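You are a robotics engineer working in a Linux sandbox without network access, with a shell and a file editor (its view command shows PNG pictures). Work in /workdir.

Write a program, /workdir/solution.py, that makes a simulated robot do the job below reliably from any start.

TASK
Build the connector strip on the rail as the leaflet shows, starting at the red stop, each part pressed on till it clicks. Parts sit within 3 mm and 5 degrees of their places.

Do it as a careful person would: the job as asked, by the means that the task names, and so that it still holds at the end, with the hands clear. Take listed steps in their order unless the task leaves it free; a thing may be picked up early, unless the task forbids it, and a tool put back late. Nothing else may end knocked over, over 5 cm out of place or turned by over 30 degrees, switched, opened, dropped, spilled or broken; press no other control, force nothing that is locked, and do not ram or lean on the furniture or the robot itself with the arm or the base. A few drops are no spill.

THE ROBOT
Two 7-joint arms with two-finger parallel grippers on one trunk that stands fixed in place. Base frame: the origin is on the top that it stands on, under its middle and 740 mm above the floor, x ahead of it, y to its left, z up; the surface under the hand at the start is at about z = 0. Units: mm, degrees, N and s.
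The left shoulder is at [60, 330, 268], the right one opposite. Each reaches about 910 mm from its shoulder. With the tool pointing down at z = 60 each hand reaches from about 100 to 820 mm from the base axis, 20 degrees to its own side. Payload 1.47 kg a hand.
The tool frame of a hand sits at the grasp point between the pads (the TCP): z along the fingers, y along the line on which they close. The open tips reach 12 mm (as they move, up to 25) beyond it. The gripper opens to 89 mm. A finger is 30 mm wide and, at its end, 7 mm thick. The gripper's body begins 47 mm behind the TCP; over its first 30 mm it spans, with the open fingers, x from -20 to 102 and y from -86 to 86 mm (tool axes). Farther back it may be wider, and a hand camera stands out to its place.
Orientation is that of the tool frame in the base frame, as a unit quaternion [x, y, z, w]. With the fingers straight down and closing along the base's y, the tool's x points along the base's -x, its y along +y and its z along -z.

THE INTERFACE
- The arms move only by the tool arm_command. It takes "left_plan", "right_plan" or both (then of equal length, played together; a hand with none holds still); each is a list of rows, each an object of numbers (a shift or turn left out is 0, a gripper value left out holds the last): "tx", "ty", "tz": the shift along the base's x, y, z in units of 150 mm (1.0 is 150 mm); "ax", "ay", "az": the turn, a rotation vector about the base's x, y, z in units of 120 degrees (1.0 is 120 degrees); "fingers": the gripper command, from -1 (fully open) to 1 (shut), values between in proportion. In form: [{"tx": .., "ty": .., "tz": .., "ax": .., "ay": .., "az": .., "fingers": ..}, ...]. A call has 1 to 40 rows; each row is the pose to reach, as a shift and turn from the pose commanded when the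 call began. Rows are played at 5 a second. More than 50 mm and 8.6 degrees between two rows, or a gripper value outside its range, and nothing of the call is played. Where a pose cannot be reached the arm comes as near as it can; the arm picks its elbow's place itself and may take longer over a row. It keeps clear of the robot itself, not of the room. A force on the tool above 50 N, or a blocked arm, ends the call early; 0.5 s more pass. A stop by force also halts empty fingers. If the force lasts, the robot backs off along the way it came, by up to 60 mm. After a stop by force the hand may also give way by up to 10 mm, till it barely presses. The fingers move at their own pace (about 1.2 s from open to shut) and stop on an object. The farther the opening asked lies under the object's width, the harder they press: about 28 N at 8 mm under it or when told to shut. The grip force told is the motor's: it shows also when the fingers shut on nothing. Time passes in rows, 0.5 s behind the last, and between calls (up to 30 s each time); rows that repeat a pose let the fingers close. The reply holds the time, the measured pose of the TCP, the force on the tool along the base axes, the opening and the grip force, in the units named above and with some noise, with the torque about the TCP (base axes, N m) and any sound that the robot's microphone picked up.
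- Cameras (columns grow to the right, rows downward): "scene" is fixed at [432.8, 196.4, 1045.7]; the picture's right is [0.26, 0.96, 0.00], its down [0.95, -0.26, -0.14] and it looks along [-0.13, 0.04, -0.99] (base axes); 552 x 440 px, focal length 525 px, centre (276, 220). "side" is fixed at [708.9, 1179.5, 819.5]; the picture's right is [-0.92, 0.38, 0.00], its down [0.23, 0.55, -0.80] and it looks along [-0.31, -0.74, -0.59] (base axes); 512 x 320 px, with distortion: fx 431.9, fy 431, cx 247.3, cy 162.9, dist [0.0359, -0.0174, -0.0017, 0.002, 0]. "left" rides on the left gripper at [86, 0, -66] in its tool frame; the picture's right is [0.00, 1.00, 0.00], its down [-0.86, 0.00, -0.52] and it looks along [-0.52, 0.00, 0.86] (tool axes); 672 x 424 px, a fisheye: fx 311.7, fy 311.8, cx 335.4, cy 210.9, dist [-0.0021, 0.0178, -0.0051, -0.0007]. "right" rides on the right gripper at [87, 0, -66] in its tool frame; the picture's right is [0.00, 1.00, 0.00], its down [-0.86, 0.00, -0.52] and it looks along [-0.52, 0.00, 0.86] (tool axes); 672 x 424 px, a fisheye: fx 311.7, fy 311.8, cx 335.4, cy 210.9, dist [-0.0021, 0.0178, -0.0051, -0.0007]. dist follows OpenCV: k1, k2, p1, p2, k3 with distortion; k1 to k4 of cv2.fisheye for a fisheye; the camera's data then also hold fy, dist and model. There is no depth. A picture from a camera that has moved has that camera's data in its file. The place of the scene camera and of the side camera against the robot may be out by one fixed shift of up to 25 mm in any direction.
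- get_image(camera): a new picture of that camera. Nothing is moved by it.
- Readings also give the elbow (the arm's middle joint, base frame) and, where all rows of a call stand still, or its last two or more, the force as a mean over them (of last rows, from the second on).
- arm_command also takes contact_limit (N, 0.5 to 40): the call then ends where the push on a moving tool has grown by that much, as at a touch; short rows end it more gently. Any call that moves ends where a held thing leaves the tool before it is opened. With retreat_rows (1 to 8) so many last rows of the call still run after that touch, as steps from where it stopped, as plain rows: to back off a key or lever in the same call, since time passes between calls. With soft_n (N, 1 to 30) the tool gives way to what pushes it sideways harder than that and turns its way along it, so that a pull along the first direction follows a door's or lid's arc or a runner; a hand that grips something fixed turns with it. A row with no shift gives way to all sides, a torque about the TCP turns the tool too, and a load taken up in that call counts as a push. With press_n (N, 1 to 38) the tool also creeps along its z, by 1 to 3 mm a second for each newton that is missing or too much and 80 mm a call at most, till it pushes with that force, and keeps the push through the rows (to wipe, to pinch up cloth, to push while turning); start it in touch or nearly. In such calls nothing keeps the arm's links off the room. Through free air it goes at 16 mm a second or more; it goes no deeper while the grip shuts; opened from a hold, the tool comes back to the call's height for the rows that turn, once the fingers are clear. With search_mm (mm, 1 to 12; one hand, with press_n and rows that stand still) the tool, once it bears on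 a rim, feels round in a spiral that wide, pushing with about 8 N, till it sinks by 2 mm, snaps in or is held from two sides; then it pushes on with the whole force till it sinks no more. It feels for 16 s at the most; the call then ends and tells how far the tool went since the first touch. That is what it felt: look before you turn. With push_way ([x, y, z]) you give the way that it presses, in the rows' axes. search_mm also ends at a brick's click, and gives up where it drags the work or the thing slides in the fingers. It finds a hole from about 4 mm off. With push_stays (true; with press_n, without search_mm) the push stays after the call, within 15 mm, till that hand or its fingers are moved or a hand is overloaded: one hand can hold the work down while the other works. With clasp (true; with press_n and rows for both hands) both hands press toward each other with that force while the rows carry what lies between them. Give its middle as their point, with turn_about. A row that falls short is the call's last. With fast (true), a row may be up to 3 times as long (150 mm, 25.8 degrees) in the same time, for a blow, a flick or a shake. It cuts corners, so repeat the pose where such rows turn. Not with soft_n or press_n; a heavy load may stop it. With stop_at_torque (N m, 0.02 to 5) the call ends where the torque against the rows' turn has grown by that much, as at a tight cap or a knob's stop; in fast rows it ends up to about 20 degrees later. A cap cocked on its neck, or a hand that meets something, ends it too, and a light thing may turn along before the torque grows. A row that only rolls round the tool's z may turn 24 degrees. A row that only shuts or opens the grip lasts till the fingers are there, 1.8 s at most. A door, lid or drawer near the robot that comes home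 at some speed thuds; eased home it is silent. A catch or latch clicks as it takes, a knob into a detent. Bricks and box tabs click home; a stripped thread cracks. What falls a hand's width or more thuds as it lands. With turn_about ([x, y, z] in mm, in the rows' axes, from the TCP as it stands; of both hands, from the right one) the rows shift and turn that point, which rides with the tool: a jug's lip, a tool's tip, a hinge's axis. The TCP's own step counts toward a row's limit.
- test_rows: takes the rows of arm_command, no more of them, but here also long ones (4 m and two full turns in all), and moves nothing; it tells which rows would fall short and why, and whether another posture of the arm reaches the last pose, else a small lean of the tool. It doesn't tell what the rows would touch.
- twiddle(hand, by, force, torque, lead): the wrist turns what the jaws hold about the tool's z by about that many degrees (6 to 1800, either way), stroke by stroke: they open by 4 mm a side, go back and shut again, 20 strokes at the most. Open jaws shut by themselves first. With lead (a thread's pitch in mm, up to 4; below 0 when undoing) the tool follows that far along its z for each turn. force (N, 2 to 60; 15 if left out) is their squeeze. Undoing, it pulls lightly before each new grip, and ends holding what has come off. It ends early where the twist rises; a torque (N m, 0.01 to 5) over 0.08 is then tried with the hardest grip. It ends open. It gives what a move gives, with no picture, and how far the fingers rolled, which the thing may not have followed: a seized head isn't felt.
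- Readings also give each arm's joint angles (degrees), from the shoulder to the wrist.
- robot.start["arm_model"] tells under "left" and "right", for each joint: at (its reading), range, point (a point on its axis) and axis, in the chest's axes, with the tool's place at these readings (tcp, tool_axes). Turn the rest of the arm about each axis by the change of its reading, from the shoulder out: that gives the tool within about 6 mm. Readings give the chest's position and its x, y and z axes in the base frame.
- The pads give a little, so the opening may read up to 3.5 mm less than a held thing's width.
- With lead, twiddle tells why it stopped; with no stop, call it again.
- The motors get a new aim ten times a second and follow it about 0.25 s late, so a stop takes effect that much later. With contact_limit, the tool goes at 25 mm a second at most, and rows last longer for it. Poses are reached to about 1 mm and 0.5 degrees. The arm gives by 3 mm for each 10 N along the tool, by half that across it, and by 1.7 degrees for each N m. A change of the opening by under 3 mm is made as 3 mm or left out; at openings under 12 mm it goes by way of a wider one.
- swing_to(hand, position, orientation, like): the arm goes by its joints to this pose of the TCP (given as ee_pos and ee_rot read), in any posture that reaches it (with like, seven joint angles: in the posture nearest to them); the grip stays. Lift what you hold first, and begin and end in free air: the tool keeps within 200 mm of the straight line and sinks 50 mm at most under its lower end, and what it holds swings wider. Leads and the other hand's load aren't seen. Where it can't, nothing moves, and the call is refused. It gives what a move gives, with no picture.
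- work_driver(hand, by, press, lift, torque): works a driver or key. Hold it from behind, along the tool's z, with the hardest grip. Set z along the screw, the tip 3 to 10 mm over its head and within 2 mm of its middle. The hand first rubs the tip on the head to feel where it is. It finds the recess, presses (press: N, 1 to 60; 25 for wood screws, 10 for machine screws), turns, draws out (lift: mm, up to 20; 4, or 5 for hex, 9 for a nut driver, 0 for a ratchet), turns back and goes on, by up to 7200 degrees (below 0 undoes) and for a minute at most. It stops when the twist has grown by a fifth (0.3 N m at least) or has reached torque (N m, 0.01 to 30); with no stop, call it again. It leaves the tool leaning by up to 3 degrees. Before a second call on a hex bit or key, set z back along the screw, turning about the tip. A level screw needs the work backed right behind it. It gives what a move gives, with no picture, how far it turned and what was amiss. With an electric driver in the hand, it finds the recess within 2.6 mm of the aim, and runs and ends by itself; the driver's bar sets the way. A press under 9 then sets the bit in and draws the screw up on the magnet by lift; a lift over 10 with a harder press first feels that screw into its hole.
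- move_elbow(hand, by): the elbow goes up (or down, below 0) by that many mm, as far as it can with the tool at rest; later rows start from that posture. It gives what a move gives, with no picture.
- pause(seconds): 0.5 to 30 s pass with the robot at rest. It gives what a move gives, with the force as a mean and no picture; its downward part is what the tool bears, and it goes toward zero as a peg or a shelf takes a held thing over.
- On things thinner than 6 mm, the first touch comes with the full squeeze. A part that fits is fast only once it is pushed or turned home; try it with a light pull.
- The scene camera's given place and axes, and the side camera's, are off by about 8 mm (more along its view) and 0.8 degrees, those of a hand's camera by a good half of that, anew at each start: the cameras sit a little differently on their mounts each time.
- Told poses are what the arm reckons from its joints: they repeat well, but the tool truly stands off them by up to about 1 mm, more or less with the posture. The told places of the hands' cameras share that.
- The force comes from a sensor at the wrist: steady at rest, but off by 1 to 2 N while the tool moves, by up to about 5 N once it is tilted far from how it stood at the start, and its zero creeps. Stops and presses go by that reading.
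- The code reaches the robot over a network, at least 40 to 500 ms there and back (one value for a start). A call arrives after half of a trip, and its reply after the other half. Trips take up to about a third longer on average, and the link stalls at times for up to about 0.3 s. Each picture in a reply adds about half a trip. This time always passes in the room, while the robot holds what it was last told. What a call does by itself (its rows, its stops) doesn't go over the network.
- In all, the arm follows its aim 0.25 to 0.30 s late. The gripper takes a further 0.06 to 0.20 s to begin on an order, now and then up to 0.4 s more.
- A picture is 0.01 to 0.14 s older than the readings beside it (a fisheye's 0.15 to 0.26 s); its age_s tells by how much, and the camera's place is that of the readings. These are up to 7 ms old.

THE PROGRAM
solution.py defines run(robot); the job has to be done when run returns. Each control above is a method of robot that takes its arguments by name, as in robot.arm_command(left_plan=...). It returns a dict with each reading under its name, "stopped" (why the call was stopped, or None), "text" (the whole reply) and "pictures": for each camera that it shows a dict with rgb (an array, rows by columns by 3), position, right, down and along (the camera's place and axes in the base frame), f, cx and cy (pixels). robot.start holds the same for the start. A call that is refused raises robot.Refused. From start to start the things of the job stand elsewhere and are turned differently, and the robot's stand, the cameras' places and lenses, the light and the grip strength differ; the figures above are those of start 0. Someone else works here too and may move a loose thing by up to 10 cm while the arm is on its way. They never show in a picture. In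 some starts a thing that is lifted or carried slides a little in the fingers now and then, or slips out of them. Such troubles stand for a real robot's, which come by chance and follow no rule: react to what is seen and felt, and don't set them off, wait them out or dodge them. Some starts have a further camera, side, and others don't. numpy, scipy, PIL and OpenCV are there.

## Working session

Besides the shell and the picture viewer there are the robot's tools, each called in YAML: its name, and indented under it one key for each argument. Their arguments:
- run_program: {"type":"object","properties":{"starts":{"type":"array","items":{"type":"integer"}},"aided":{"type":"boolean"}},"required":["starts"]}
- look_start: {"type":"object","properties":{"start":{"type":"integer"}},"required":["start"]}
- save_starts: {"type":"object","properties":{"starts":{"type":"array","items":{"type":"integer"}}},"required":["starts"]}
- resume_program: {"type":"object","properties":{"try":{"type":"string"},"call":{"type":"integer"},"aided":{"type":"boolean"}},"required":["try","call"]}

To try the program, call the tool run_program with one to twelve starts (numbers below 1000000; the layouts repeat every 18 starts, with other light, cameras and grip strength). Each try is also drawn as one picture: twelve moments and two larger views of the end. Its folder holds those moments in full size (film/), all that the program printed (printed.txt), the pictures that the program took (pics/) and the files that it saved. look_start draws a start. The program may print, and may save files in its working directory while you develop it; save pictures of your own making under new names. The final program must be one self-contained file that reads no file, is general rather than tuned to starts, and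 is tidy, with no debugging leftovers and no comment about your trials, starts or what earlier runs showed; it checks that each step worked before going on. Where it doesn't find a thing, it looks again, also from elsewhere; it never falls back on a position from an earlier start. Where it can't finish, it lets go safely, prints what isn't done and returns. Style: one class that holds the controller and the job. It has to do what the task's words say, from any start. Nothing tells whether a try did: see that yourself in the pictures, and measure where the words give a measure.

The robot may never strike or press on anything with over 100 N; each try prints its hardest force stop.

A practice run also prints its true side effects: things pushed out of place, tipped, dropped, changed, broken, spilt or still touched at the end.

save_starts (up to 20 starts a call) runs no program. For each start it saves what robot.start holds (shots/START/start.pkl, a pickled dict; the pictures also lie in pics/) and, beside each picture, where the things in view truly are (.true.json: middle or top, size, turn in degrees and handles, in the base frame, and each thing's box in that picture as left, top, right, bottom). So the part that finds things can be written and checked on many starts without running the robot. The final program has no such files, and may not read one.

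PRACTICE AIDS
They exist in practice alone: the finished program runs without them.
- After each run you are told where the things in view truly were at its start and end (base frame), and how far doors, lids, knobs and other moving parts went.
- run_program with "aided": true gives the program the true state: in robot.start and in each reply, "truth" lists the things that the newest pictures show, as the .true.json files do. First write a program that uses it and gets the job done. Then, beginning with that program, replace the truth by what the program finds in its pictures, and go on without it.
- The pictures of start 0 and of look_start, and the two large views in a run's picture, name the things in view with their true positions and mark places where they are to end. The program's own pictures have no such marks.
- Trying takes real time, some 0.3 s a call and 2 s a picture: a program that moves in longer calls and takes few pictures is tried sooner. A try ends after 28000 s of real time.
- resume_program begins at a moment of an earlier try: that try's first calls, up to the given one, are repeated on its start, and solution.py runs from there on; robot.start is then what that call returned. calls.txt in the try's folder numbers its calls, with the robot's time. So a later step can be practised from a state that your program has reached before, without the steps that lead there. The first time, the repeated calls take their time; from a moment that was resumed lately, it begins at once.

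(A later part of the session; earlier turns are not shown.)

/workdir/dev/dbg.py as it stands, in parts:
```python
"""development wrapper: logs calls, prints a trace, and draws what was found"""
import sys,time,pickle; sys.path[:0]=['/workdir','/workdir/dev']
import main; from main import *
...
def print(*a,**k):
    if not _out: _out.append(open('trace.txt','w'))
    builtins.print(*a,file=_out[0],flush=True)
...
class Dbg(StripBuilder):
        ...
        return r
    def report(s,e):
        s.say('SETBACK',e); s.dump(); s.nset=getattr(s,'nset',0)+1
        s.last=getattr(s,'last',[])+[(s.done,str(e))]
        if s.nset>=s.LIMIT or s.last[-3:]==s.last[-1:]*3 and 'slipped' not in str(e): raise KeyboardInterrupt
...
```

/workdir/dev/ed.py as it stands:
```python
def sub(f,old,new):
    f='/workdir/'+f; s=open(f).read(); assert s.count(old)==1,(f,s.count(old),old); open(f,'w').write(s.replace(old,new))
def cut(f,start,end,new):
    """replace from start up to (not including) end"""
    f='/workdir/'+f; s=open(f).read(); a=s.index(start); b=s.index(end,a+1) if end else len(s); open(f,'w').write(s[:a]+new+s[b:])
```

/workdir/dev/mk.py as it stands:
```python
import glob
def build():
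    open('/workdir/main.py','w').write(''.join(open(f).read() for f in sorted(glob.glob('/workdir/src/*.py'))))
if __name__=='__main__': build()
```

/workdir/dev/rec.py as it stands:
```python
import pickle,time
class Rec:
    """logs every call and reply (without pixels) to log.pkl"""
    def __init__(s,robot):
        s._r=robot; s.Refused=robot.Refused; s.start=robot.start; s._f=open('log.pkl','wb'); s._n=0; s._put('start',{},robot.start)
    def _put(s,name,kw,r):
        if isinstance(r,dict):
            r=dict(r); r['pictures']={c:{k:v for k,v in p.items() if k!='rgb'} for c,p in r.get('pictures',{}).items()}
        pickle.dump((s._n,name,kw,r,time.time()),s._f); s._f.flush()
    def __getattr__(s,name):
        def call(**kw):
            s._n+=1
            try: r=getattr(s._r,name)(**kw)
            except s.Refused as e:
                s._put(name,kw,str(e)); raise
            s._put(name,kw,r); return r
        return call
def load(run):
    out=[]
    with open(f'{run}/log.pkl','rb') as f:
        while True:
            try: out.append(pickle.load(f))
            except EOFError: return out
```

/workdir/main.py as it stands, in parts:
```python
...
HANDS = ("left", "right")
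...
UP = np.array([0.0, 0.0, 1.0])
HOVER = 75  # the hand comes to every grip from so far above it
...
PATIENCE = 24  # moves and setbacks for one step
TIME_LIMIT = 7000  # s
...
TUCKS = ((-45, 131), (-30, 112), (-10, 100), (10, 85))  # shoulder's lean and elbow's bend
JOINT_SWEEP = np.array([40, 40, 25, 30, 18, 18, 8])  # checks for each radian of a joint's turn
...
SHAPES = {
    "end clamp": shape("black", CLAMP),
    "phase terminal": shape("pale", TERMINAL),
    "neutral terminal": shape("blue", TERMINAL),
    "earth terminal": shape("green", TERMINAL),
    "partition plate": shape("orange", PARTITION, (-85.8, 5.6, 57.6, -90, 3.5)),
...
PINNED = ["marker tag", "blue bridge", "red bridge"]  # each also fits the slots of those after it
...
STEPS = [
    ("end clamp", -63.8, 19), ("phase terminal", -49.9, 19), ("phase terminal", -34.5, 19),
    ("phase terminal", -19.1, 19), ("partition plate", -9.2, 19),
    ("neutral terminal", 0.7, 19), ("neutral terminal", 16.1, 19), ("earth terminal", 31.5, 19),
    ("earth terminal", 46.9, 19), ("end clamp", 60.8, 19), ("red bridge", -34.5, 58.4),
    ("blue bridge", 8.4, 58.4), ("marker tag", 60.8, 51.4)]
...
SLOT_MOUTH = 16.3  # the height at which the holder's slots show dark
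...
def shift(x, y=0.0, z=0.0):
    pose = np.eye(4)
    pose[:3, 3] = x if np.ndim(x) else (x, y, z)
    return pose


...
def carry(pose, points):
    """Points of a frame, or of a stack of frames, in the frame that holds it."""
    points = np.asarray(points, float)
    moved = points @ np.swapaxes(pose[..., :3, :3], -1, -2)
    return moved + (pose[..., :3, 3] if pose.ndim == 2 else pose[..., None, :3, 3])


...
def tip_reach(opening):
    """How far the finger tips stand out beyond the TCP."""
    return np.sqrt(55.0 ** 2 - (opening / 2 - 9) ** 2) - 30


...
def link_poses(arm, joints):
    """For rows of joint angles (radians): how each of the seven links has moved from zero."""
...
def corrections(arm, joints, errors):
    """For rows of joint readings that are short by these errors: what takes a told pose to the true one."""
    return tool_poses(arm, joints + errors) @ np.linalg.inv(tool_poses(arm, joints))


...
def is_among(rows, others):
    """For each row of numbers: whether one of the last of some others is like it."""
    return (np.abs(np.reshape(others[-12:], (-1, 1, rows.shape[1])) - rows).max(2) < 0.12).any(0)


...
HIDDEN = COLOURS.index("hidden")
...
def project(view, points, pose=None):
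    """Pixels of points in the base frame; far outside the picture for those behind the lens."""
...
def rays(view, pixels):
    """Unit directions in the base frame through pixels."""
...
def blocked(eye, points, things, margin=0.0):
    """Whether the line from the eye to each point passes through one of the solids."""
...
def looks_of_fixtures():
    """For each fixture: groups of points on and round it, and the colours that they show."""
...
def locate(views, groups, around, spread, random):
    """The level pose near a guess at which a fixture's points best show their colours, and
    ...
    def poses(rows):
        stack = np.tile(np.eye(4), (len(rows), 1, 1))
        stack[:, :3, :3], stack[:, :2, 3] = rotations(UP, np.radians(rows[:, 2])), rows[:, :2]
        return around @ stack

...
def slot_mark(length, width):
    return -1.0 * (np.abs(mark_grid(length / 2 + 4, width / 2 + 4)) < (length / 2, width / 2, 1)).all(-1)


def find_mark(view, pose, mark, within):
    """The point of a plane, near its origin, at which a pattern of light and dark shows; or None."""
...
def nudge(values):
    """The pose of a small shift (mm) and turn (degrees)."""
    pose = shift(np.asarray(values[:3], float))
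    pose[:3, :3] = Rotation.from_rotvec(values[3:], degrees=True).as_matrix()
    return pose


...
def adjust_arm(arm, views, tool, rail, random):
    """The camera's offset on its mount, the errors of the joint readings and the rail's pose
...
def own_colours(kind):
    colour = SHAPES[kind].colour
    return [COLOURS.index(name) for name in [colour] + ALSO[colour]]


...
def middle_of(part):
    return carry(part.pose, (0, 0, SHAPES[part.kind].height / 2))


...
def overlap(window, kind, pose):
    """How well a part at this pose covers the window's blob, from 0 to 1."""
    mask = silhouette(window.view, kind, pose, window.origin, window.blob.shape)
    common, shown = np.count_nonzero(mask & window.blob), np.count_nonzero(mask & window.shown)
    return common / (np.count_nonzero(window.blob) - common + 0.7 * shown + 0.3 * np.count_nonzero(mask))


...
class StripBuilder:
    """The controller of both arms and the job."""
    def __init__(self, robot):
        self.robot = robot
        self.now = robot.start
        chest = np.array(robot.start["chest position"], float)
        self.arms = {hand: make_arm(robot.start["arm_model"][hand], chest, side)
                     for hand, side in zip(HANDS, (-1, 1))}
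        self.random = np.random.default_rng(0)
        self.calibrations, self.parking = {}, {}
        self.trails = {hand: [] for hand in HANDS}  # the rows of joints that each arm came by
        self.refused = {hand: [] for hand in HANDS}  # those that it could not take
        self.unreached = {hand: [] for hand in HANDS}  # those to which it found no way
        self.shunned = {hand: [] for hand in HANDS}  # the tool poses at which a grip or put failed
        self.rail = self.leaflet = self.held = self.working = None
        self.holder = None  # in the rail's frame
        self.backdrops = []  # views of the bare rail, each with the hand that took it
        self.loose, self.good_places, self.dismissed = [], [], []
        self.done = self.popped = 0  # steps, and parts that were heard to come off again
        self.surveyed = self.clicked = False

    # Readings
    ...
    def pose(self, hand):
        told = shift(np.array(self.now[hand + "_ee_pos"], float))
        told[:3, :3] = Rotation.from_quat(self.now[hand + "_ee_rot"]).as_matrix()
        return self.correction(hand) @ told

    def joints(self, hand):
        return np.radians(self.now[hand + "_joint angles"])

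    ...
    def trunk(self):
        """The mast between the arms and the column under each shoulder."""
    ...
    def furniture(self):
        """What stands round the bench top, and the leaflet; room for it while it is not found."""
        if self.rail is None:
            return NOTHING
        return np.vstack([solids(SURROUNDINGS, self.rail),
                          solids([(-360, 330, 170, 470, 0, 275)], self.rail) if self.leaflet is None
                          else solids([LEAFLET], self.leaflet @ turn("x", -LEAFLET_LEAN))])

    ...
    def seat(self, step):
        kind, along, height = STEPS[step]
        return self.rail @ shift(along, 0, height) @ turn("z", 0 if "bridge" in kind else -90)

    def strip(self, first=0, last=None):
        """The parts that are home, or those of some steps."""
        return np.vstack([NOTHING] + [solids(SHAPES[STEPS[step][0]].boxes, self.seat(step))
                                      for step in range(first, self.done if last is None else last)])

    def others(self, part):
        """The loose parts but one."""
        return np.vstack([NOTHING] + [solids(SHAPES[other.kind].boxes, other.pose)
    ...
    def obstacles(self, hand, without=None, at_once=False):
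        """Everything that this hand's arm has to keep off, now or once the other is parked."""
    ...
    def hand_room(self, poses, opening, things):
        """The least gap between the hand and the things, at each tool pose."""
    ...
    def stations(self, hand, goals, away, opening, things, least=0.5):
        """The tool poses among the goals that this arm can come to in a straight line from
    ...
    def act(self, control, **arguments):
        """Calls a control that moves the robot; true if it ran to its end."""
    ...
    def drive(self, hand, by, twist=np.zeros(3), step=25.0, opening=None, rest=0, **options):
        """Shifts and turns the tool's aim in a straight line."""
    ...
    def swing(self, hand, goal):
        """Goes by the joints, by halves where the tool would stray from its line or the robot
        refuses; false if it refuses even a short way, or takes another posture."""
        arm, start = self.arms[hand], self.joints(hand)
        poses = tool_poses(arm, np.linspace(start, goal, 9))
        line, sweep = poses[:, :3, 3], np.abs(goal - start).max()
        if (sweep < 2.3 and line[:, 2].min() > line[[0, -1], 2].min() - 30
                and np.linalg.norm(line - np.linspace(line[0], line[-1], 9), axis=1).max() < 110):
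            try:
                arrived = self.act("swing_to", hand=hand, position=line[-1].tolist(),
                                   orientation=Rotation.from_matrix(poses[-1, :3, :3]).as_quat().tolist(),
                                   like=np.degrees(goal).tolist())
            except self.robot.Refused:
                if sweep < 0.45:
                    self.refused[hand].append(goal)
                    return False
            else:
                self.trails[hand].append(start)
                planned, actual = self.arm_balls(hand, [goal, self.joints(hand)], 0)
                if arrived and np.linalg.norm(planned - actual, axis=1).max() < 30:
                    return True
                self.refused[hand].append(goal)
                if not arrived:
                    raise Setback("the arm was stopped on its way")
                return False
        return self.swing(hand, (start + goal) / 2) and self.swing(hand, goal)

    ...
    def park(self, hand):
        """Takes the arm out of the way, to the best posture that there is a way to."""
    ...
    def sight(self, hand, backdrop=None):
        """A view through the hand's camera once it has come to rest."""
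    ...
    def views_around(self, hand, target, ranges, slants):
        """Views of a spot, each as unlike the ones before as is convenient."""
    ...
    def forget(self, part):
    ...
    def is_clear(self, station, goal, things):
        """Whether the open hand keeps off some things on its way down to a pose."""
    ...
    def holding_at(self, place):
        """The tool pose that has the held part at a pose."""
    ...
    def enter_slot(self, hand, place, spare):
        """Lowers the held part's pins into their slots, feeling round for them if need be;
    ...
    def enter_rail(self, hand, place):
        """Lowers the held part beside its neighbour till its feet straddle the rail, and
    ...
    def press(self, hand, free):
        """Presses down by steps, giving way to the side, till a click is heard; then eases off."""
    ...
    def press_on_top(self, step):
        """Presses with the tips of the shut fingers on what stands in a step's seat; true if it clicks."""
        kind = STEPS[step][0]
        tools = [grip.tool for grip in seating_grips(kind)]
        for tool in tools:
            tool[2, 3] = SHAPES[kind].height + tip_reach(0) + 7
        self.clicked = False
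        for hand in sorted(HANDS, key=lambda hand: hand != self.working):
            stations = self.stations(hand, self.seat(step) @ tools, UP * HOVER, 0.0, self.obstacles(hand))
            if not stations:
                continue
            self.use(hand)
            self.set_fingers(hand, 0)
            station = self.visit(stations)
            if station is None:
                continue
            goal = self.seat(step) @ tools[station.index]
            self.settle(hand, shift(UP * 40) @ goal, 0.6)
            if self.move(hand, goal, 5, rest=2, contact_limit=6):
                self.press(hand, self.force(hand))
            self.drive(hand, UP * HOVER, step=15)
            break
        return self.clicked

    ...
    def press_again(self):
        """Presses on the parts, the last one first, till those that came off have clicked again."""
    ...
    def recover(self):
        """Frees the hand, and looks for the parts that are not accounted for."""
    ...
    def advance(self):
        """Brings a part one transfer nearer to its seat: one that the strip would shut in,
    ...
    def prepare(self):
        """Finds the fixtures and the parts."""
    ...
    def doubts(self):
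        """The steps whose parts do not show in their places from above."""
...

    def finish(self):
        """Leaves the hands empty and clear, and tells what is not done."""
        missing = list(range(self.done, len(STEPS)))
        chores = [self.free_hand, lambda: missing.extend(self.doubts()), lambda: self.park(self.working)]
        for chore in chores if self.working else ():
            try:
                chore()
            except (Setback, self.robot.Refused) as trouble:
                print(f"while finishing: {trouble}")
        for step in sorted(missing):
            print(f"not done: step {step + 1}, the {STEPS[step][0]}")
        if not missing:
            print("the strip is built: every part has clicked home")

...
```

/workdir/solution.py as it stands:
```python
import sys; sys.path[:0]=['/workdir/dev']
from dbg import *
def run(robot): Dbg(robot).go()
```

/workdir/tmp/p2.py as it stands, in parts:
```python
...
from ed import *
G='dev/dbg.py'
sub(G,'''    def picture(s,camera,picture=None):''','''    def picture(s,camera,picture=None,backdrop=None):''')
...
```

View /workdir/tmp/a.png

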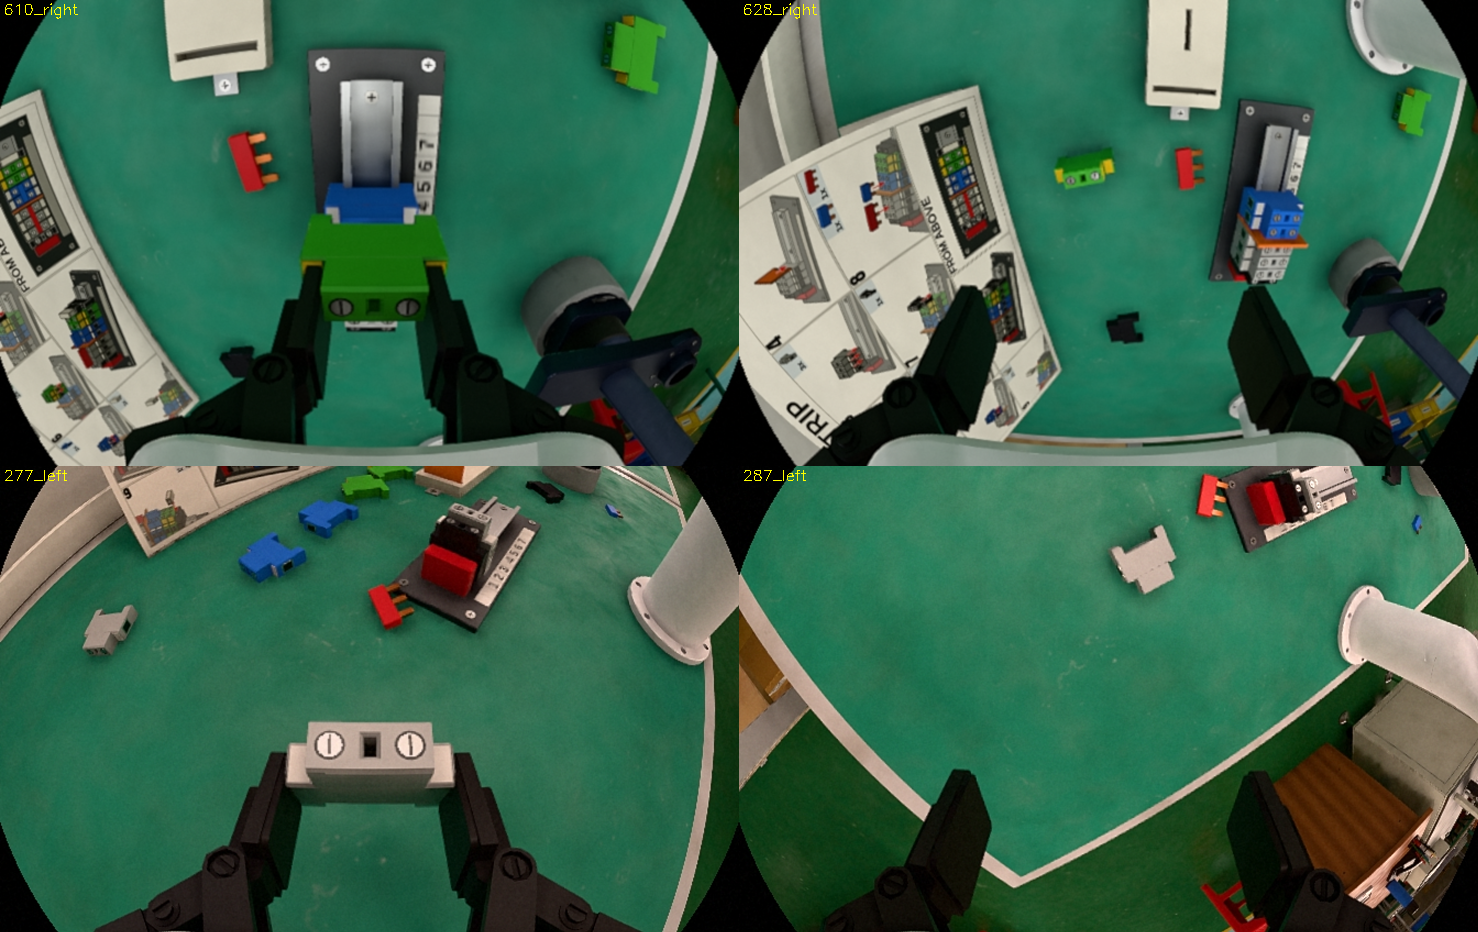

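```bash
cd /workdir && python -m black --version; python -m pyflakes --version; python -m pycodestyle --version; cat dev/ed.py; grep -nE '^.{106,}$' src/*.py
```

```text
def sub(f,old,new):
    f='/workdir/'+f; s=open(f).read(); assert s.count(old)==1,(f,s.count(old),old); open(f,'w').write(s.replace(old,new))
def cut(f,start,end,new):
    """replace from start up to (not including) end"""
    f='/workdir/'+f; s=open(f).read(); a=s.index(start); b=s.index(end,a+1) if end else len(s); open(f,'w').write(s[:a]+new+s[b:])
src/10_head.py:235:    """For rows of joint readings that are short by these errors: what takes a told pose to the true one."""
src/10_head.py:280:    rest = np.swapaxes(link_poses(arm, joints)[:, 3, :3, :3], 1, 2) @ goals[:, :3, :3] @ arm.tool[:3, :3].T
src/10_head.py:292:    """Whether the joints have room; a wrist bent backward on a folded, leaning arm meets the shoulder."""
src/20_vision.py:65:        true = seen / (1 + square * (k[0] + square * (k[1] + view.fisheye * square * (k[2] + square * k[3]))))
src/20_vision.py:74:    return view.pose[:3, 3] + ways * ((height - view.pose[2, 3]) / np.minimum(ways[..., 2], -0.02))[..., None]
src/20_vision.py:258:        found = [(along, find_mark(view, pose @ shift(along, 0, SLOT_MOUTH), slot_mark(length, width), 12))
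src/20_vision.py:287:        normals *= (np.sign(((outer - pixels) * normals).sum(1)) / np.linalg.norm(normals, axis=1))[:, None]
src/20_vision.py:293:            found.append((point, pixel + normal * (rises @ (steps[:-1][near] + 0.125)) / rises.sum(), normal))
src/20_vision.py:300:    guesses = [locate([view], looks_of_fixtures()["rail"], rail, (25, 25, 5), random)[0] for view in views]
src/20_vision.py:303:    spreads = np.repeat((20, 4, 1, 0.1), (3, 3, 6, 1))  # of the mount's shift and turn, and of the errors
src/20_vision.py:307:        return Record(mount=mount, errors=errors, cameras=corrections(arm, joints, errors) @ told @ mount,
src/20_vision.py:313:        rows = [project(views[number], screws[at], found.cameras[number]) - pixel for number, at, pixel in seen]
src/20_vision.py:322:        seen = [(number, at, project(views[number], point)) for number, at, point in seen if point is not None]
src/20_vision.py:457:    return Record(kind=kind, pose=pose, mark=mark, reach=reach or 150.0, inspected=not reach, vetted=False)
src/20_vision.py:523:        return Record(kind=kind, pose=pose, mark=np.mean([overlap(each, kind, pose) for each in windows]))
src/20_vision.py:533:            moved = middle @ nudge(random.normal(0, size, 6) * (1, 1, 1, 2.5, 2.5, 2.5)) @ np.linalg.inv(middle)
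src/25_grips.py:63:            for aside, depth in itertools.product(x.mean() + np.array([0, 9, -9, 18, -18]), (3, 6, 10, 15, 21)):
src/25_grips.py:72:                    grip = shift(across * (low + high) / 2) @ tool @ shift(aside, 0, tips - tip_reach(high - low))
src/25_grips.py:73:                    grips.append(Record(tool=grip, width=high - low, cost=40 / area + abs(lean) / 30 + (axis == 1)))
src/30_class.py:183:        costs = (0.5 * np.abs(first[:, 2]) + 0.4 * np.abs(first[:, 4]) + 4 * (first[:, 5] < 0) + 3 * sweep
src/30_class.py:189:        usable = (sweep < 0.6) & ~is_among(joints, self.refused[hand]) & ~is_among(joints, self.unreached[hand])
src/30_class.py:261:                for meeting in sorted(other, key=lambda branch: np.abs(branch[-1] - step) @ JOINT_SWEEP)[:2]:
src/30_class.py:317:                                   orientation=Rotation.from_matrix(poses[-1, :3, :3]).as_quat().tolist(),
src/30_class.py:361:            costs = (10 * np.maximum(0, 66 - room) + 30 * np.maximum(0, 45 - np.tile(passage, len(TUCKS)))
src/35_look.py:71:                station.cost = 0.6 * cost - novelty + 0.3 * np.abs(station.joints - self.joints(hand)).max()
src/35_look.py:137:            self.rail, _ = locate(views, looks_of_fixtures()["rail"], self.rail, (60, 60, 10), self.random)
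src/35_look.py:138:        for view in itertools.islice(self.views_around(hand, self.rail[:3, 3], (190, 240), (0, 18, 36)), 12):
src/35_look.py:140:            found = len(views) > 6 and adjust_arm(self.arms[hand], views, self.pose(hand), self.rail, self.random)
src/35_look.py:190:        points = eye + rays(view, np.column_stack([columns, rows])) * (np.linalg.norm(pose[:3, 3] - eye) - 25)
src/35_look.py:192:        shown = labels[(labels != HIDDEN) & ~blocked(eye, points, np.vstack([view.screens, self.strip()]))]
src/35_look.py:193:        return len(shown) / max(len(labels), 1), np.isin(shown, own_colours(kind)).sum() / max(len(shown), 1)
src/35_look.py:300:        return sorted((part for part in self.loose if part.kind == STEPS[self.done][0]), key=lambda part: (
src/35_look.py:309:        for suspect in sorted(suspects, key=lambda part: np.linalg.norm(middle_of(part) - near) - 700 * part.mark):
src/35_look.py:325:        views = [self.sight(hand, view) for hand, view in self.backdrops if self.travel(hand, view.joints)]
src/35_look.py:337:        things = np.vstack([self.jigs(), self.strip(), self.trunk(), self.furniture(), self.others(part)])
src/40_grasp.py:39:        return [Record(level=place, pose=place @ rest) for place, free in zip(places, clear) if free][:count]
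src/40_grasp.py:51:            if target.level is not None and all(target.level is not place for _, place in self.good_places):
src/50_handle.py:116:            if not self.is_clear(station, shift(UP * spare) @ self.holding_at(station.place), others) or (
src/50_handle.py:159:                self.drive(hand, -UP * min(height - spare, 4.5 if height > 13 else 2.5), step=1.5, rest=1)
src/50_handle.py:211:        """Presses with the tips of the shut fingers on what stands in a step's seat; true if it clicks."""
src/50_handle.py:218:            stations = self.stations(hand, self.seat(step) @ tools, UP * HOVER, 0.0, self.obstacles(hand))
src/50_handle.py:242:                    self.press(hand, self.enter_slot(hand, place, 5) if plugged else self.enter_rail(hand, place))
src/50_handle.py:258:        rooms = [min(10.0, self.hand_room(np.array([shift(way * share) @ pose for share in (0.3, 0.6, 1)]),
src/50_handle.py:361:            if (np.abs(carry(np.linalg.inv(seat), part.pose[:3, 3])) < (2.5, 2.5, 5)).all() and part.pose[2, 2] > 0.99:
src/50_handle.py:431:                for hand, failures in itertools.product(HANDS, (self.refused, self.unreached, self.shunned)):
python3.13: No module named black
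python3.13: No module named pyflakes
python3.13: No module named pycodestyle
```

```bash
cd /workdir && cp -r src tmp/src_before_tidy && cat > tmp/tidy.py <<'EOF'
import sys; sys.path[:0]=['/workdir/dev']
from ed import *
H,V,G,C,L,P,D=('src/'+n+'.py' for n in '10_head 20_vision 25_grips 30_class 35_look 40_grasp 50_handle'.split())
sub(H,'"""For rows of joint readings that are short by these errors: what takes a told pose to the true one."""',
 '"""What takes the told tool poses to the true ones, where the joints read short by the errors."""')
sub(H,'''    rest = np.swapaxes(link_poses(arm, joints)[:, 3, :3, :3], 1, 2) @ goals[:, :3, :3] @ arm.tool[:3, :3].T
''','''    forearm = link_poses(arm, joints)[:, 3, :3, :3]
    rest = np.swapaxes(forearm, 1, 2) @ goals[:, :3, :3] @ arm.tool[:3, :3].T
''')
sub(H,'"""Whether the joints have room; a wrist bent backward on a folded, leaning arm meets the shoulder."""',
 '"""Whether the joints have room; a wrist bent back on a folded arm would meet the shoulder."""')
sub(V,'''        true = seen / (1 + square * (k[0] + square * (k[1] + view.fisheye * square * (k[2] + square * k[3]))))
''','''        higher = view.fisheye * square * (k[2] + square * k[3])
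        true = seen / (1 + square * (k[0] + square * (k[1] + higher)))
''')
sub(V,'''    return view.pose[:3, 3] + ways * ((height - view.pose[2, 3]) / np.minimum(ways[..., 2], -0.02))[..., None]
''','''    lengths = (height - view.pose[2, 3]) / np.minimum(ways[..., 2], -0.02)
    return view.pose[:3, 3] + ways * lengths[..., None]
''')
sub(V,'''        found = [(along, find_mark(view, pose @ shift(along, 0, SLOT_MOUTH), slot_mark(length, width), 12))
                 for along, length, width, *_ in (SHAPES[kind].slot for kind in PINNED)]
''','''        found = [(slot[0], find_mark(view, pose @ shift(slot[0], 0, SLOT_MOUTH),
                                     slot_mark(*slot[1:3]), 12))
                 for slot in (SHAPES[kind].slot for kind in PINNED)]
''')
sub(V,'''        normals *= (np.sign(((outer - pixels) * normals).sum(1)) / np.linalg.norm(normals, axis=1))[:, None]
''','''        signs = np.sign(((outer - pixels) * normals).sum(1))
        normals *= (signs / np.linalg.norm(normals, axis=1))[:, None]
''')
sub(V,'''            found.append((point, pixel + normal * (rises @ (steps[:-1][near] + 0.125)) / rises.sum(), normal))
''','''            edge = rises @ (steps[:-1][near] + 0.125) / rises.sum()
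            found.append((point, pixel + normal * edge, normal))
''')
sub(V,'''    guesses = [locate([view], looks_of_fixtures()["rail"], rail, (25, 25, 5), random)[0] for view in views]
''','''    looks = looks_of_fixtures()["rail"]
    guesses = [locate([view], looks, rail, (25, 25, 5), random)[0] for view in views]
''')
sub(V,"# of the mount's shift and turn, and of the errors","# mount's shift, its turn, joint errors")
sub(V,'''        return Record(mount=mount, errors=errors, cameras=corrections(arm, joints, errors) @ told @ mount,
''','''        return Record(mount=mount, errors=errors,
                      cameras=corrections(arm, joints, errors) @ told @ mount,
''')
sub(V,'''found.cameras[number]) - pixel for number, at, pixel in seen]''','''found.cameras[number]) - pixel
                for number, at, pixel in seen]''')
sub(V,'''project(views[number], point)) for number, at, point in seen if''','''project(views[number], point))
                for number, at, point in seen if''')
sub(V,'''reach=reach or 150.0, inspected=not reach, vetted=False)''','''reach=reach or 150.0,
                  inspected=not reach, vetted=False)''')
sub(V,'''        return Record(kind=kind, pose=pose, mark=np.mean([overlap(each, kind, pose) for each in windows]))
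''','''        marks = [overlap(window, kind, pose) for window in windows]
        return Record(kind=kind, pose=pose, mark=np.mean(marks))
''')
sub(V,'''            moved = middle @ nudge(random.normal(0, size, 6) * (1, 1, 1, 2.5, 2.5, 2.5)) @ np.linalg.inv(middle)
''','''            jolt = nudge(random.normal(0, size, 6) * (1, 1, 1, 2.5, 2.5, 2.5))
            moved = middle @ jolt @ np.linalg.inv(middle)
''')
sub(G,'''            for aside, depth in itertools.product(x.mean() + np.array([0, 9, -9, 18, -18]), (3, 6, 10, 15, 21)):
''','''            asides = x.mean() + np.array([0, 9, -9, 18, -18])
            for aside, depth in itertools.product(asides, (3, 6, 10, 15, 21)):
''')
sub(G,'''                    grip = shift(across * (low + high) / 2) @ tool @ shift(aside, 0, tips - tip_reach(high - low))
                    grips.append(Record(tool=grip, width=high - low, cost=40 / area + abs(lean) / 30 + (axis == 1)))
''','''                    grip = (shift(across * (low + high) / 2) @ tool
                            @ shift(aside, 0, tips - tip_reach(high - low)))
                    grips.append(Record(tool=grip, width=high - low,
                                        cost=40 / area + abs(lean) / 30 + (axis == 1)))
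''')
sub(C,''' + 4 * (first[:, 5] < 0) + 3 * sweep
                 + 0.25 *''',''' + 4 * (first[:, 5] < 0)
                 + 3 * sweep + 0.25 *''')
sub(C,'''~is_among(joints, self.refused[hand]) & ~is_among(joints, self.unreached[hand])
''','''~(is_among(joints, self.refused[hand])
                                   | is_among(joints, self.unreached[hand]))
''')
sub(C,'''                for meeting in sorted(other, key=lambda branch: np.abs(branch[-1] - step) @ JOINT_SWEEP)[:2]:
''','''                nearest = sorted(other, key=lambda branch: np.abs(branch[-1] - step) @ JOINT_SWEEP)
                for meeting in nearest[:2]:
''')
sub(C,'''            try:
                arrived = self.act("swing_to", hand=hand, position=line[-1].tolist(),
                                   orientation=Rotation.from_matrix(poses[-1, :3, :3]).as_quat().tolist(),
                                   like=np.degrees(goal).tolist())
''','''            orientation = Rotation.from_matrix(poses[-1, :3, :3]).as_quat()
            try:
                arrived = self.act("swing_to", hand=hand, position=line[-1].tolist(),
                                   orientation=orientation.tolist(), like=np.degrees(goal).tolist())
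''')
sub(C,'''66 - room) + 30 * np.maximum(0, 45 - np.tile(passage, len(TUCKS)))
                     + 3 * trespass - sum(gaps))''','''66 - room) + 3 * trespass - sum(gaps)
                     + 30 * np.maximum(0, 45 - np.tile(passage, len(TUCKS))))''')
sub(L,'''                station.cost = 0.6 * cost - novelty + 0.3 * np.abs(station.joints - self.joints(hand)).max()
''','''                way = np.abs(station.joints - self.joints(hand)).max()
                station.cost = 0.6 * cost - novelty + 0.3 * way
''')
sub(L,'''            self.rail, _ = locate(views, looks_of_fixtures()["rail"], self.rail, (60, 60, 10), self.random)
        for view in itertools.islice(self.views_around(hand, self.rail[:3, 3], (190, 240), (0, 18, 36)), 12):
            views.append(view)
            found = len(views) > 6 and adjust_arm(self.arms[hand], views, self.pose(hand), self.rail, self.random)
''','''            looks = looks_of_fixtures()["rail"]
            self.rail, _ = locate(views, looks, self.rail, (60, 60, 10), self.random)
        around = self.views_around(hand, self.rail[:3, 3], (190, 240), (0, 18, 36))
        for view in itertools.islice(around, 12):
            views.append(view)
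            found = len(views) > 6 and adjust_arm(self.arms[hand], views, self.pose(hand),
                                                  self.rail, self.random)
''')
sub(L,'''        points = eye + rays(view, np.column_stack([columns, rows])) * (np.linalg.norm(pose[:3, 3] - eye) - 25)
        labels = view.labels[rows, columns]
        shown = labels[(labels != HIDDEN) & ~blocked(eye, points, np.vstack([view.screens, self.strip()]))]
        return len(shown) / max(len(labels), 1), np.isin(shown, own_colours(kind)).sum() / max(len(shown), 1)
''','''        depth = np.linalg.norm(pose[:3, 3] - eye) - 25
        points = eye + rays(view, np.column_stack([columns, rows])) * depth
        labels, screens = view.labels[rows, columns], np.vstack([view.screens, self.strip()])
        shown = labels[(labels != HIDDEN) & ~blocked(eye, points, screens)]
        return (len(shown) / max(len(labels), 1),
                np.isin(shown, own_colours(kind)).sum() / max(len(shown), 1))
''')
sub(L,'''        return sorted((part for part in self.loose if part.kind == STEPS[self.done][0]), key=lambda part: (
''','''        parts = [part for part in self.loose if part.kind == STEPS[self.done][0]]
        return sorted(parts, key=lambda part: (
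''')
sub(L,'''        for suspect in sorted(suspects, key=lambda part: np.linalg.norm(middle_of(part) - near) - 700 * part.mark):
''','''        ranked = sorted(suspects, key=lambda part: np.linalg.norm(middle_of(part) - near) - 700 * part.mark)
        for suspect in ranked:
'''.replace('ranked = sorted(suspects, key=','ranked = sorted(suspects,\n                        key='))
sub(L,'''        views = [self.sight(hand, view) for hand, view in self.backdrops if self.travel''','''        views = [self.sight(hand, view) for hand, view in self.backdrops
                 if self.travel''')
sub(L,'''self.trunk(), self.furniture(), self.others(part)])
        return not part''','''self.trunk(), self.furniture(),
                            self.others(part)])
        return not part''')
sub(P,'''        return [Record(level=place, pose=place @ rest) for place, free in''','''        return [Record(level=place, pose=place @ rest)
                for place, free in''')
sub(P,'''            if target.level is not None and all(target.level is not place for _, place in self.good_places):
''','''            known = any(target.level is place for _, place in self.good_places)
            if target.level is not None and not known:
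''')
sub(D,'''            if not self.is_clear(station, shift(UP * spare) @ self.holding_at(station.place), others) or (
''','''            goal = shift(UP * spare) @ self.holding_at(station.place)
            if not self.is_clear(station, goal, others) or (
''')
sub(D,'''                self.drive(hand, -UP * min(height - spare, 4.5 if height > 13 else 2.5), step=1.5, rest=1)
''','''                down = min(height - spare, 4.5 if height > 13 else 2.5)
                self.drive(hand, -UP * down, step=1.5, rest=1)
''')
sub(D,'''"""Presses with the tips of the shut fingers on what stands in a step's seat; true if it clicks."""''','''"""Presses with the shut fingers' tips on what stands in a step's seat; true if it clicks."""''')
sub(D,'''            stations = self.stations(hand, self.seat(step) @ tools, UP * HOVER, 0.0, self.obstacles(hand))
''','''            stations = self.stations(hand, goals, UP * HOVER, 0.0, self.obstacles(hand))
''')
sub(D,'''        self.clicked = False
        for hand in sorted(HANDS''','''        goals, self.clicked = self.seat(step) @ tools, False
        for hand in sorted(HANDS''')
sub(D,"goal = self.seat(step) @ tools[station.index]","goal = goals[station.index]")
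sub(D,'''                    self.press(hand, self.enter_slot(hand, place, 5) if plugged else self.enter_rail(hand, place))
''','''                    free = self.enter_slot(hand, place, 5) if plugged else self.enter_rail(hand, place)
                    self.press(hand, free)
''')
sub(D,'''        rooms = [min(10.0, self.hand_room(np.array([shift(way * share) @ pose for share in (0.3, 0.6, 1)]),
                                          opening, things).min()) for way in ways]
''','''        paths = np.array([[shift(way * share) @ pose for share in (0.3, 0.6, 1)] for way in ways])
        rooms = [min(10.0, self.hand_room(path, opening, things).min()) for path in paths]
''')
sub(D,'''            if (np.abs(carry(np.linalg.inv(seat), part.pose[:3, 3])) < (2.5, 2.5, 5)).all() and part.pose[2, 2] > 0.99:
                if self.press_on_top(self.done):
                    self.done += 1
                    return self.forget(part)
''','''            off = np.abs(carry(np.linalg.inv(seat), part.pose[:3, 3]))
            if (off < (2.5, 2.5, 5)).all() and part.pose[2, 2] > 0.99 and self.press_on_top(self.done):
                self.done += 1
                return self.forget(part)
''')
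cut(D,'    def finish(self):',None,'''    def attempt(self, action):
        """Runs an action; if it goes wrong, is refused or cannot read a picture, it tells why."""
        try:
            action()
        except (Setback, self.robot.Refused, ValueError, cv2.error) as trouble:
            print(f"setback with {self.done} of {len(STEPS)} parts home: {trouble}")
            self.troubled = True

    def proceed(self):
        """Does what comes next; after a setback it first frees the hand and looks anew."""
        if self.holder is None:
            self.prepare()
        elif self.troubled:
            self.recover()
        self.troubled = False
        if self.popped:
            self.press_again()
        else:
            self.advance()

    def finish(self):
        """Leaves the hands empty and clear, and tells what is not done."""
        missing = list(range(self.done, len(STEPS)))
        if self.working is not None:
            self.attempt(self.free_hand)
            self.attempt(lambda: missing.extend(self.doubts()))
            self.attempt(lambda: self.park(self.working))
        for step in sorted(missing):
            print(f"not done: step {step + 1}, the {STEPS[step][0]}")
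        if not missing:
            print("the strip is built: every part has clicked home")

    def build(self):
        """Does the steps in their order, as long as it gets on."""
        attempts = 0
        while ((self.done < len(STEPS) or self.popped) and attempts < PATIENCE
               and self.now["time_s"] < TIME_LIMIT):
            step = self.done
            self.attempt(self.proceed)
            attempts = 0 if self.done > step else attempts + 1
            if attempts % 8 == 0:
                self.dismissed.clear()
                for failures in (self.refused, self.unreached, self.shunned):
                    failures.update((hand, []) for hand in HANDS)
        self.finish()


def run(robot):
    StripBuilder(robot).build()
''')
sub(C,"self.surveyed = self.clicked = False","self.surveyed = self.clicked = self.troubled = False")
sub('dev/dbg.py','''    def report(s,e):''','''    def attempt(s,action):
        try: action()
        except (Setback,s.robot.Refused) as e: s.troubled=True; s.report(e)
    def report(s,e):''')
EOF
python tmp/tidy.py && python dev/mk.py && grep -nE '^.{106,}$' src/*.py; python -c "import main" && cat tmp/t9.py | head -50; grep -n "^Setback" -B3 -A3 main.py
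```

```text
"""the job's logic offline, with perfect hands and eyes"""
import sys,time; sys.path[:0]=['dev']
from sim import *
import sim; sim.VERBOSE=0
tilt=lambda s:np.degrees(np.arccos(np.clip(-s.pose[2,2],-1,1)))
def play(i,flip=0,stand=None):
    b=scene(i,flip); log=[]; t0=time.time()
    def pick(part,st):
        b.use(st.hand); b.now[st.hand+'_opening']=st.grip.width+GAPE
        if not b.travel(st.hand,st.joints): log.append('(noway)'); return False
        b.forget(part); b.held=Record(kind=part.kind,pose=np.linalg.inv(st.grip.tool),width=st.grip.width,seen=None); b.now[st.hand+'_opening']=st.grip.width
        log.append(part.kind[:2]+st.hand[0].upper()); return True
    def deliver(st):
        if not b.travel(st.hand,st.joints): raise Setback('no way to put')
        return st
    def put(st): b.loose.append(loose_part(b.held.kind,st.place)); b.held=None
    def fasten(st): b.held=None; b.done+=1; log.append('|')
    def set_down(h,place): log.append('ASIDE'); b.loose.append(loose_part(b.held.kind,come_to_rest(b.held.kind,place) if place[2,2]>0.99 else shift(*middle_of(Record(kind=b.held.kind,pose=place))[:2])@turn('z',b.random.uniform(0,360))@resting_poses(b.held.kind)[0]))
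    def let_go(h): b.held=None
    def inspect(p,k): p.inspected=True
    b.pick,b.deliver,b.put,b.fasten,b.set_down,b.let_go,b.inspect=pick,deliver,put,fasten,set_down,let_go,inspect
    b.survey=b.back_off=lambda *a:None; b.finish=lambda:None
    b.set_fingers=lambda h,o:b.now.__setitem__(h+'_opening',o)
    b.report=lambda t:log.append('SETBACK(%s)'%t)
    b.build(); print(i,'done',b.done,'%.0fs'%(time.time()-t0),' '.join(log),flush=True)
if __name__=='__main__':
    flip=int(sys.argv[1])
    for i in map(int,sys.argv[2:]): play(i,flip)
941-    return grips
942-
943-
944:Setback = RuntimeError  # a step went wrong; the job goes on from a new look
945-
946-
947-class StripBuilder:
```

```bash
cd /workdir && cat > tmp/lint.py <<'EOF'
import ast,builtins,sys,symtable
src=open('/workdir/main.py').read(); tree=ast.parse(src)
import main
def walk(t):
    for s in t.get_symbols():
        if s.is_global() and s.is_referenced() and not hasattr(main,s.get_name()) and not hasattr(builtins,s.get_name()): print('undefined',s.get_name(),t.get_name())
        if t.get_type()=='function' and s.is_local() and not s.is_referenced() and not s.is_parameter() and s.get_name()!='_' and not any(s.get_name() in [x.get_name() for x in c.get_symbols()] for c in t.get_children()): print('unused',s.get_name(),t.get_name())
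    for c in t.get_children(): walk(c)
walk(symtable.symtable(src,'m','exec'))
import re
for n in ast.walk(tree):
    if isinstance(n,ast.FunctionDef) and len(re.findall(r'\b'+n.name+r'\b',src))<2: print('unused def',n.name)
for n in tree.body:
    if isinstance(n,ast.Assign):
        for t in n.targets:
            if isinstance(t,ast.Name) and len(re.findall(r'\b'+t.id+r'\b',src))<2: print('unused const',t.id)
EOF
PYTHONPATH=$PYTHONPATH:/workdir python tmp/lint.py; (python tmp/t9.py 0 1 3 & python tmp/t9.py 0 6 8; wait) 2>&1 | cut -c1-250
```

```text
undefined x top
undefined y top
undefined kind top
undefined form top
unused chunk distance
unused warm make_view
unused cold make_view
unused ys patch
unused scores locate
unused colours locate
unused pose find_slots
unused looks adjust_arm
unused within adjust_arm
unused screws misses
unused centre match_windows
unused turns match_windows
unused across seating_grips
unused width seating_grips
unused spot seating_grips
unused plane rescue_grips
unused chest __init__
unused lean detours
unused bend detours
unused home choose_parking
unused lean choose_parking
unused bend choose_parking
unused screens viewpoints
unused others free_slots
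unused twin plan
unused poses by_way_of
unused way back_off
unused def run
unused def __init__
1 done 13 97s neL ASIDE enR enR enR | phR phR | phR phL | phR phR phL | paL | neL neL neL | neR neL | eaR eaL | eaR eaL | enR enL | reR reL | blL blR blL | maR maR |
3 done 13 108s enR enR enR | phR phL | phR phL phL | phL phL | paR | neR neR | neR neR neR | eaL eaR | eaR eaR eaR | enL enL enR | reL reL reR | blR blL blL | maR maR maL |
6 done 13 214s blR (noway) (noway) (noway) (noway) (noway) enL enR | phL phL | phL phL phL | phR phL | paL | neR neL | neR neL | eaL eaL | eaR eaL | (noway) (noway) (noway) (noway) enR enL | reL reR reL | blR blL | maR maR |
8 done 13 27s enL enR | phR phR phR | phR phR phR | phR phR phR | paR | neR neR neR | neL neR | eaR | eaR eaR | enL enR enR | reR reR reR | blR blR blR | maL maR |
```

```bash
cd /workdir && cp solution.py dev/solution_dbg.py && cp main.py solution.py && cp main.py tmp/final_v1.py && grep -nE "open\(|pickle|import " solution.py
```

```text
7:import itertools
8:from types import SimpleNamespace as Record
10:import cv2
11:import numpy as np
12:from scipy.optimize import least_squares
13:from scipy.spatial.transform import Rotation
```

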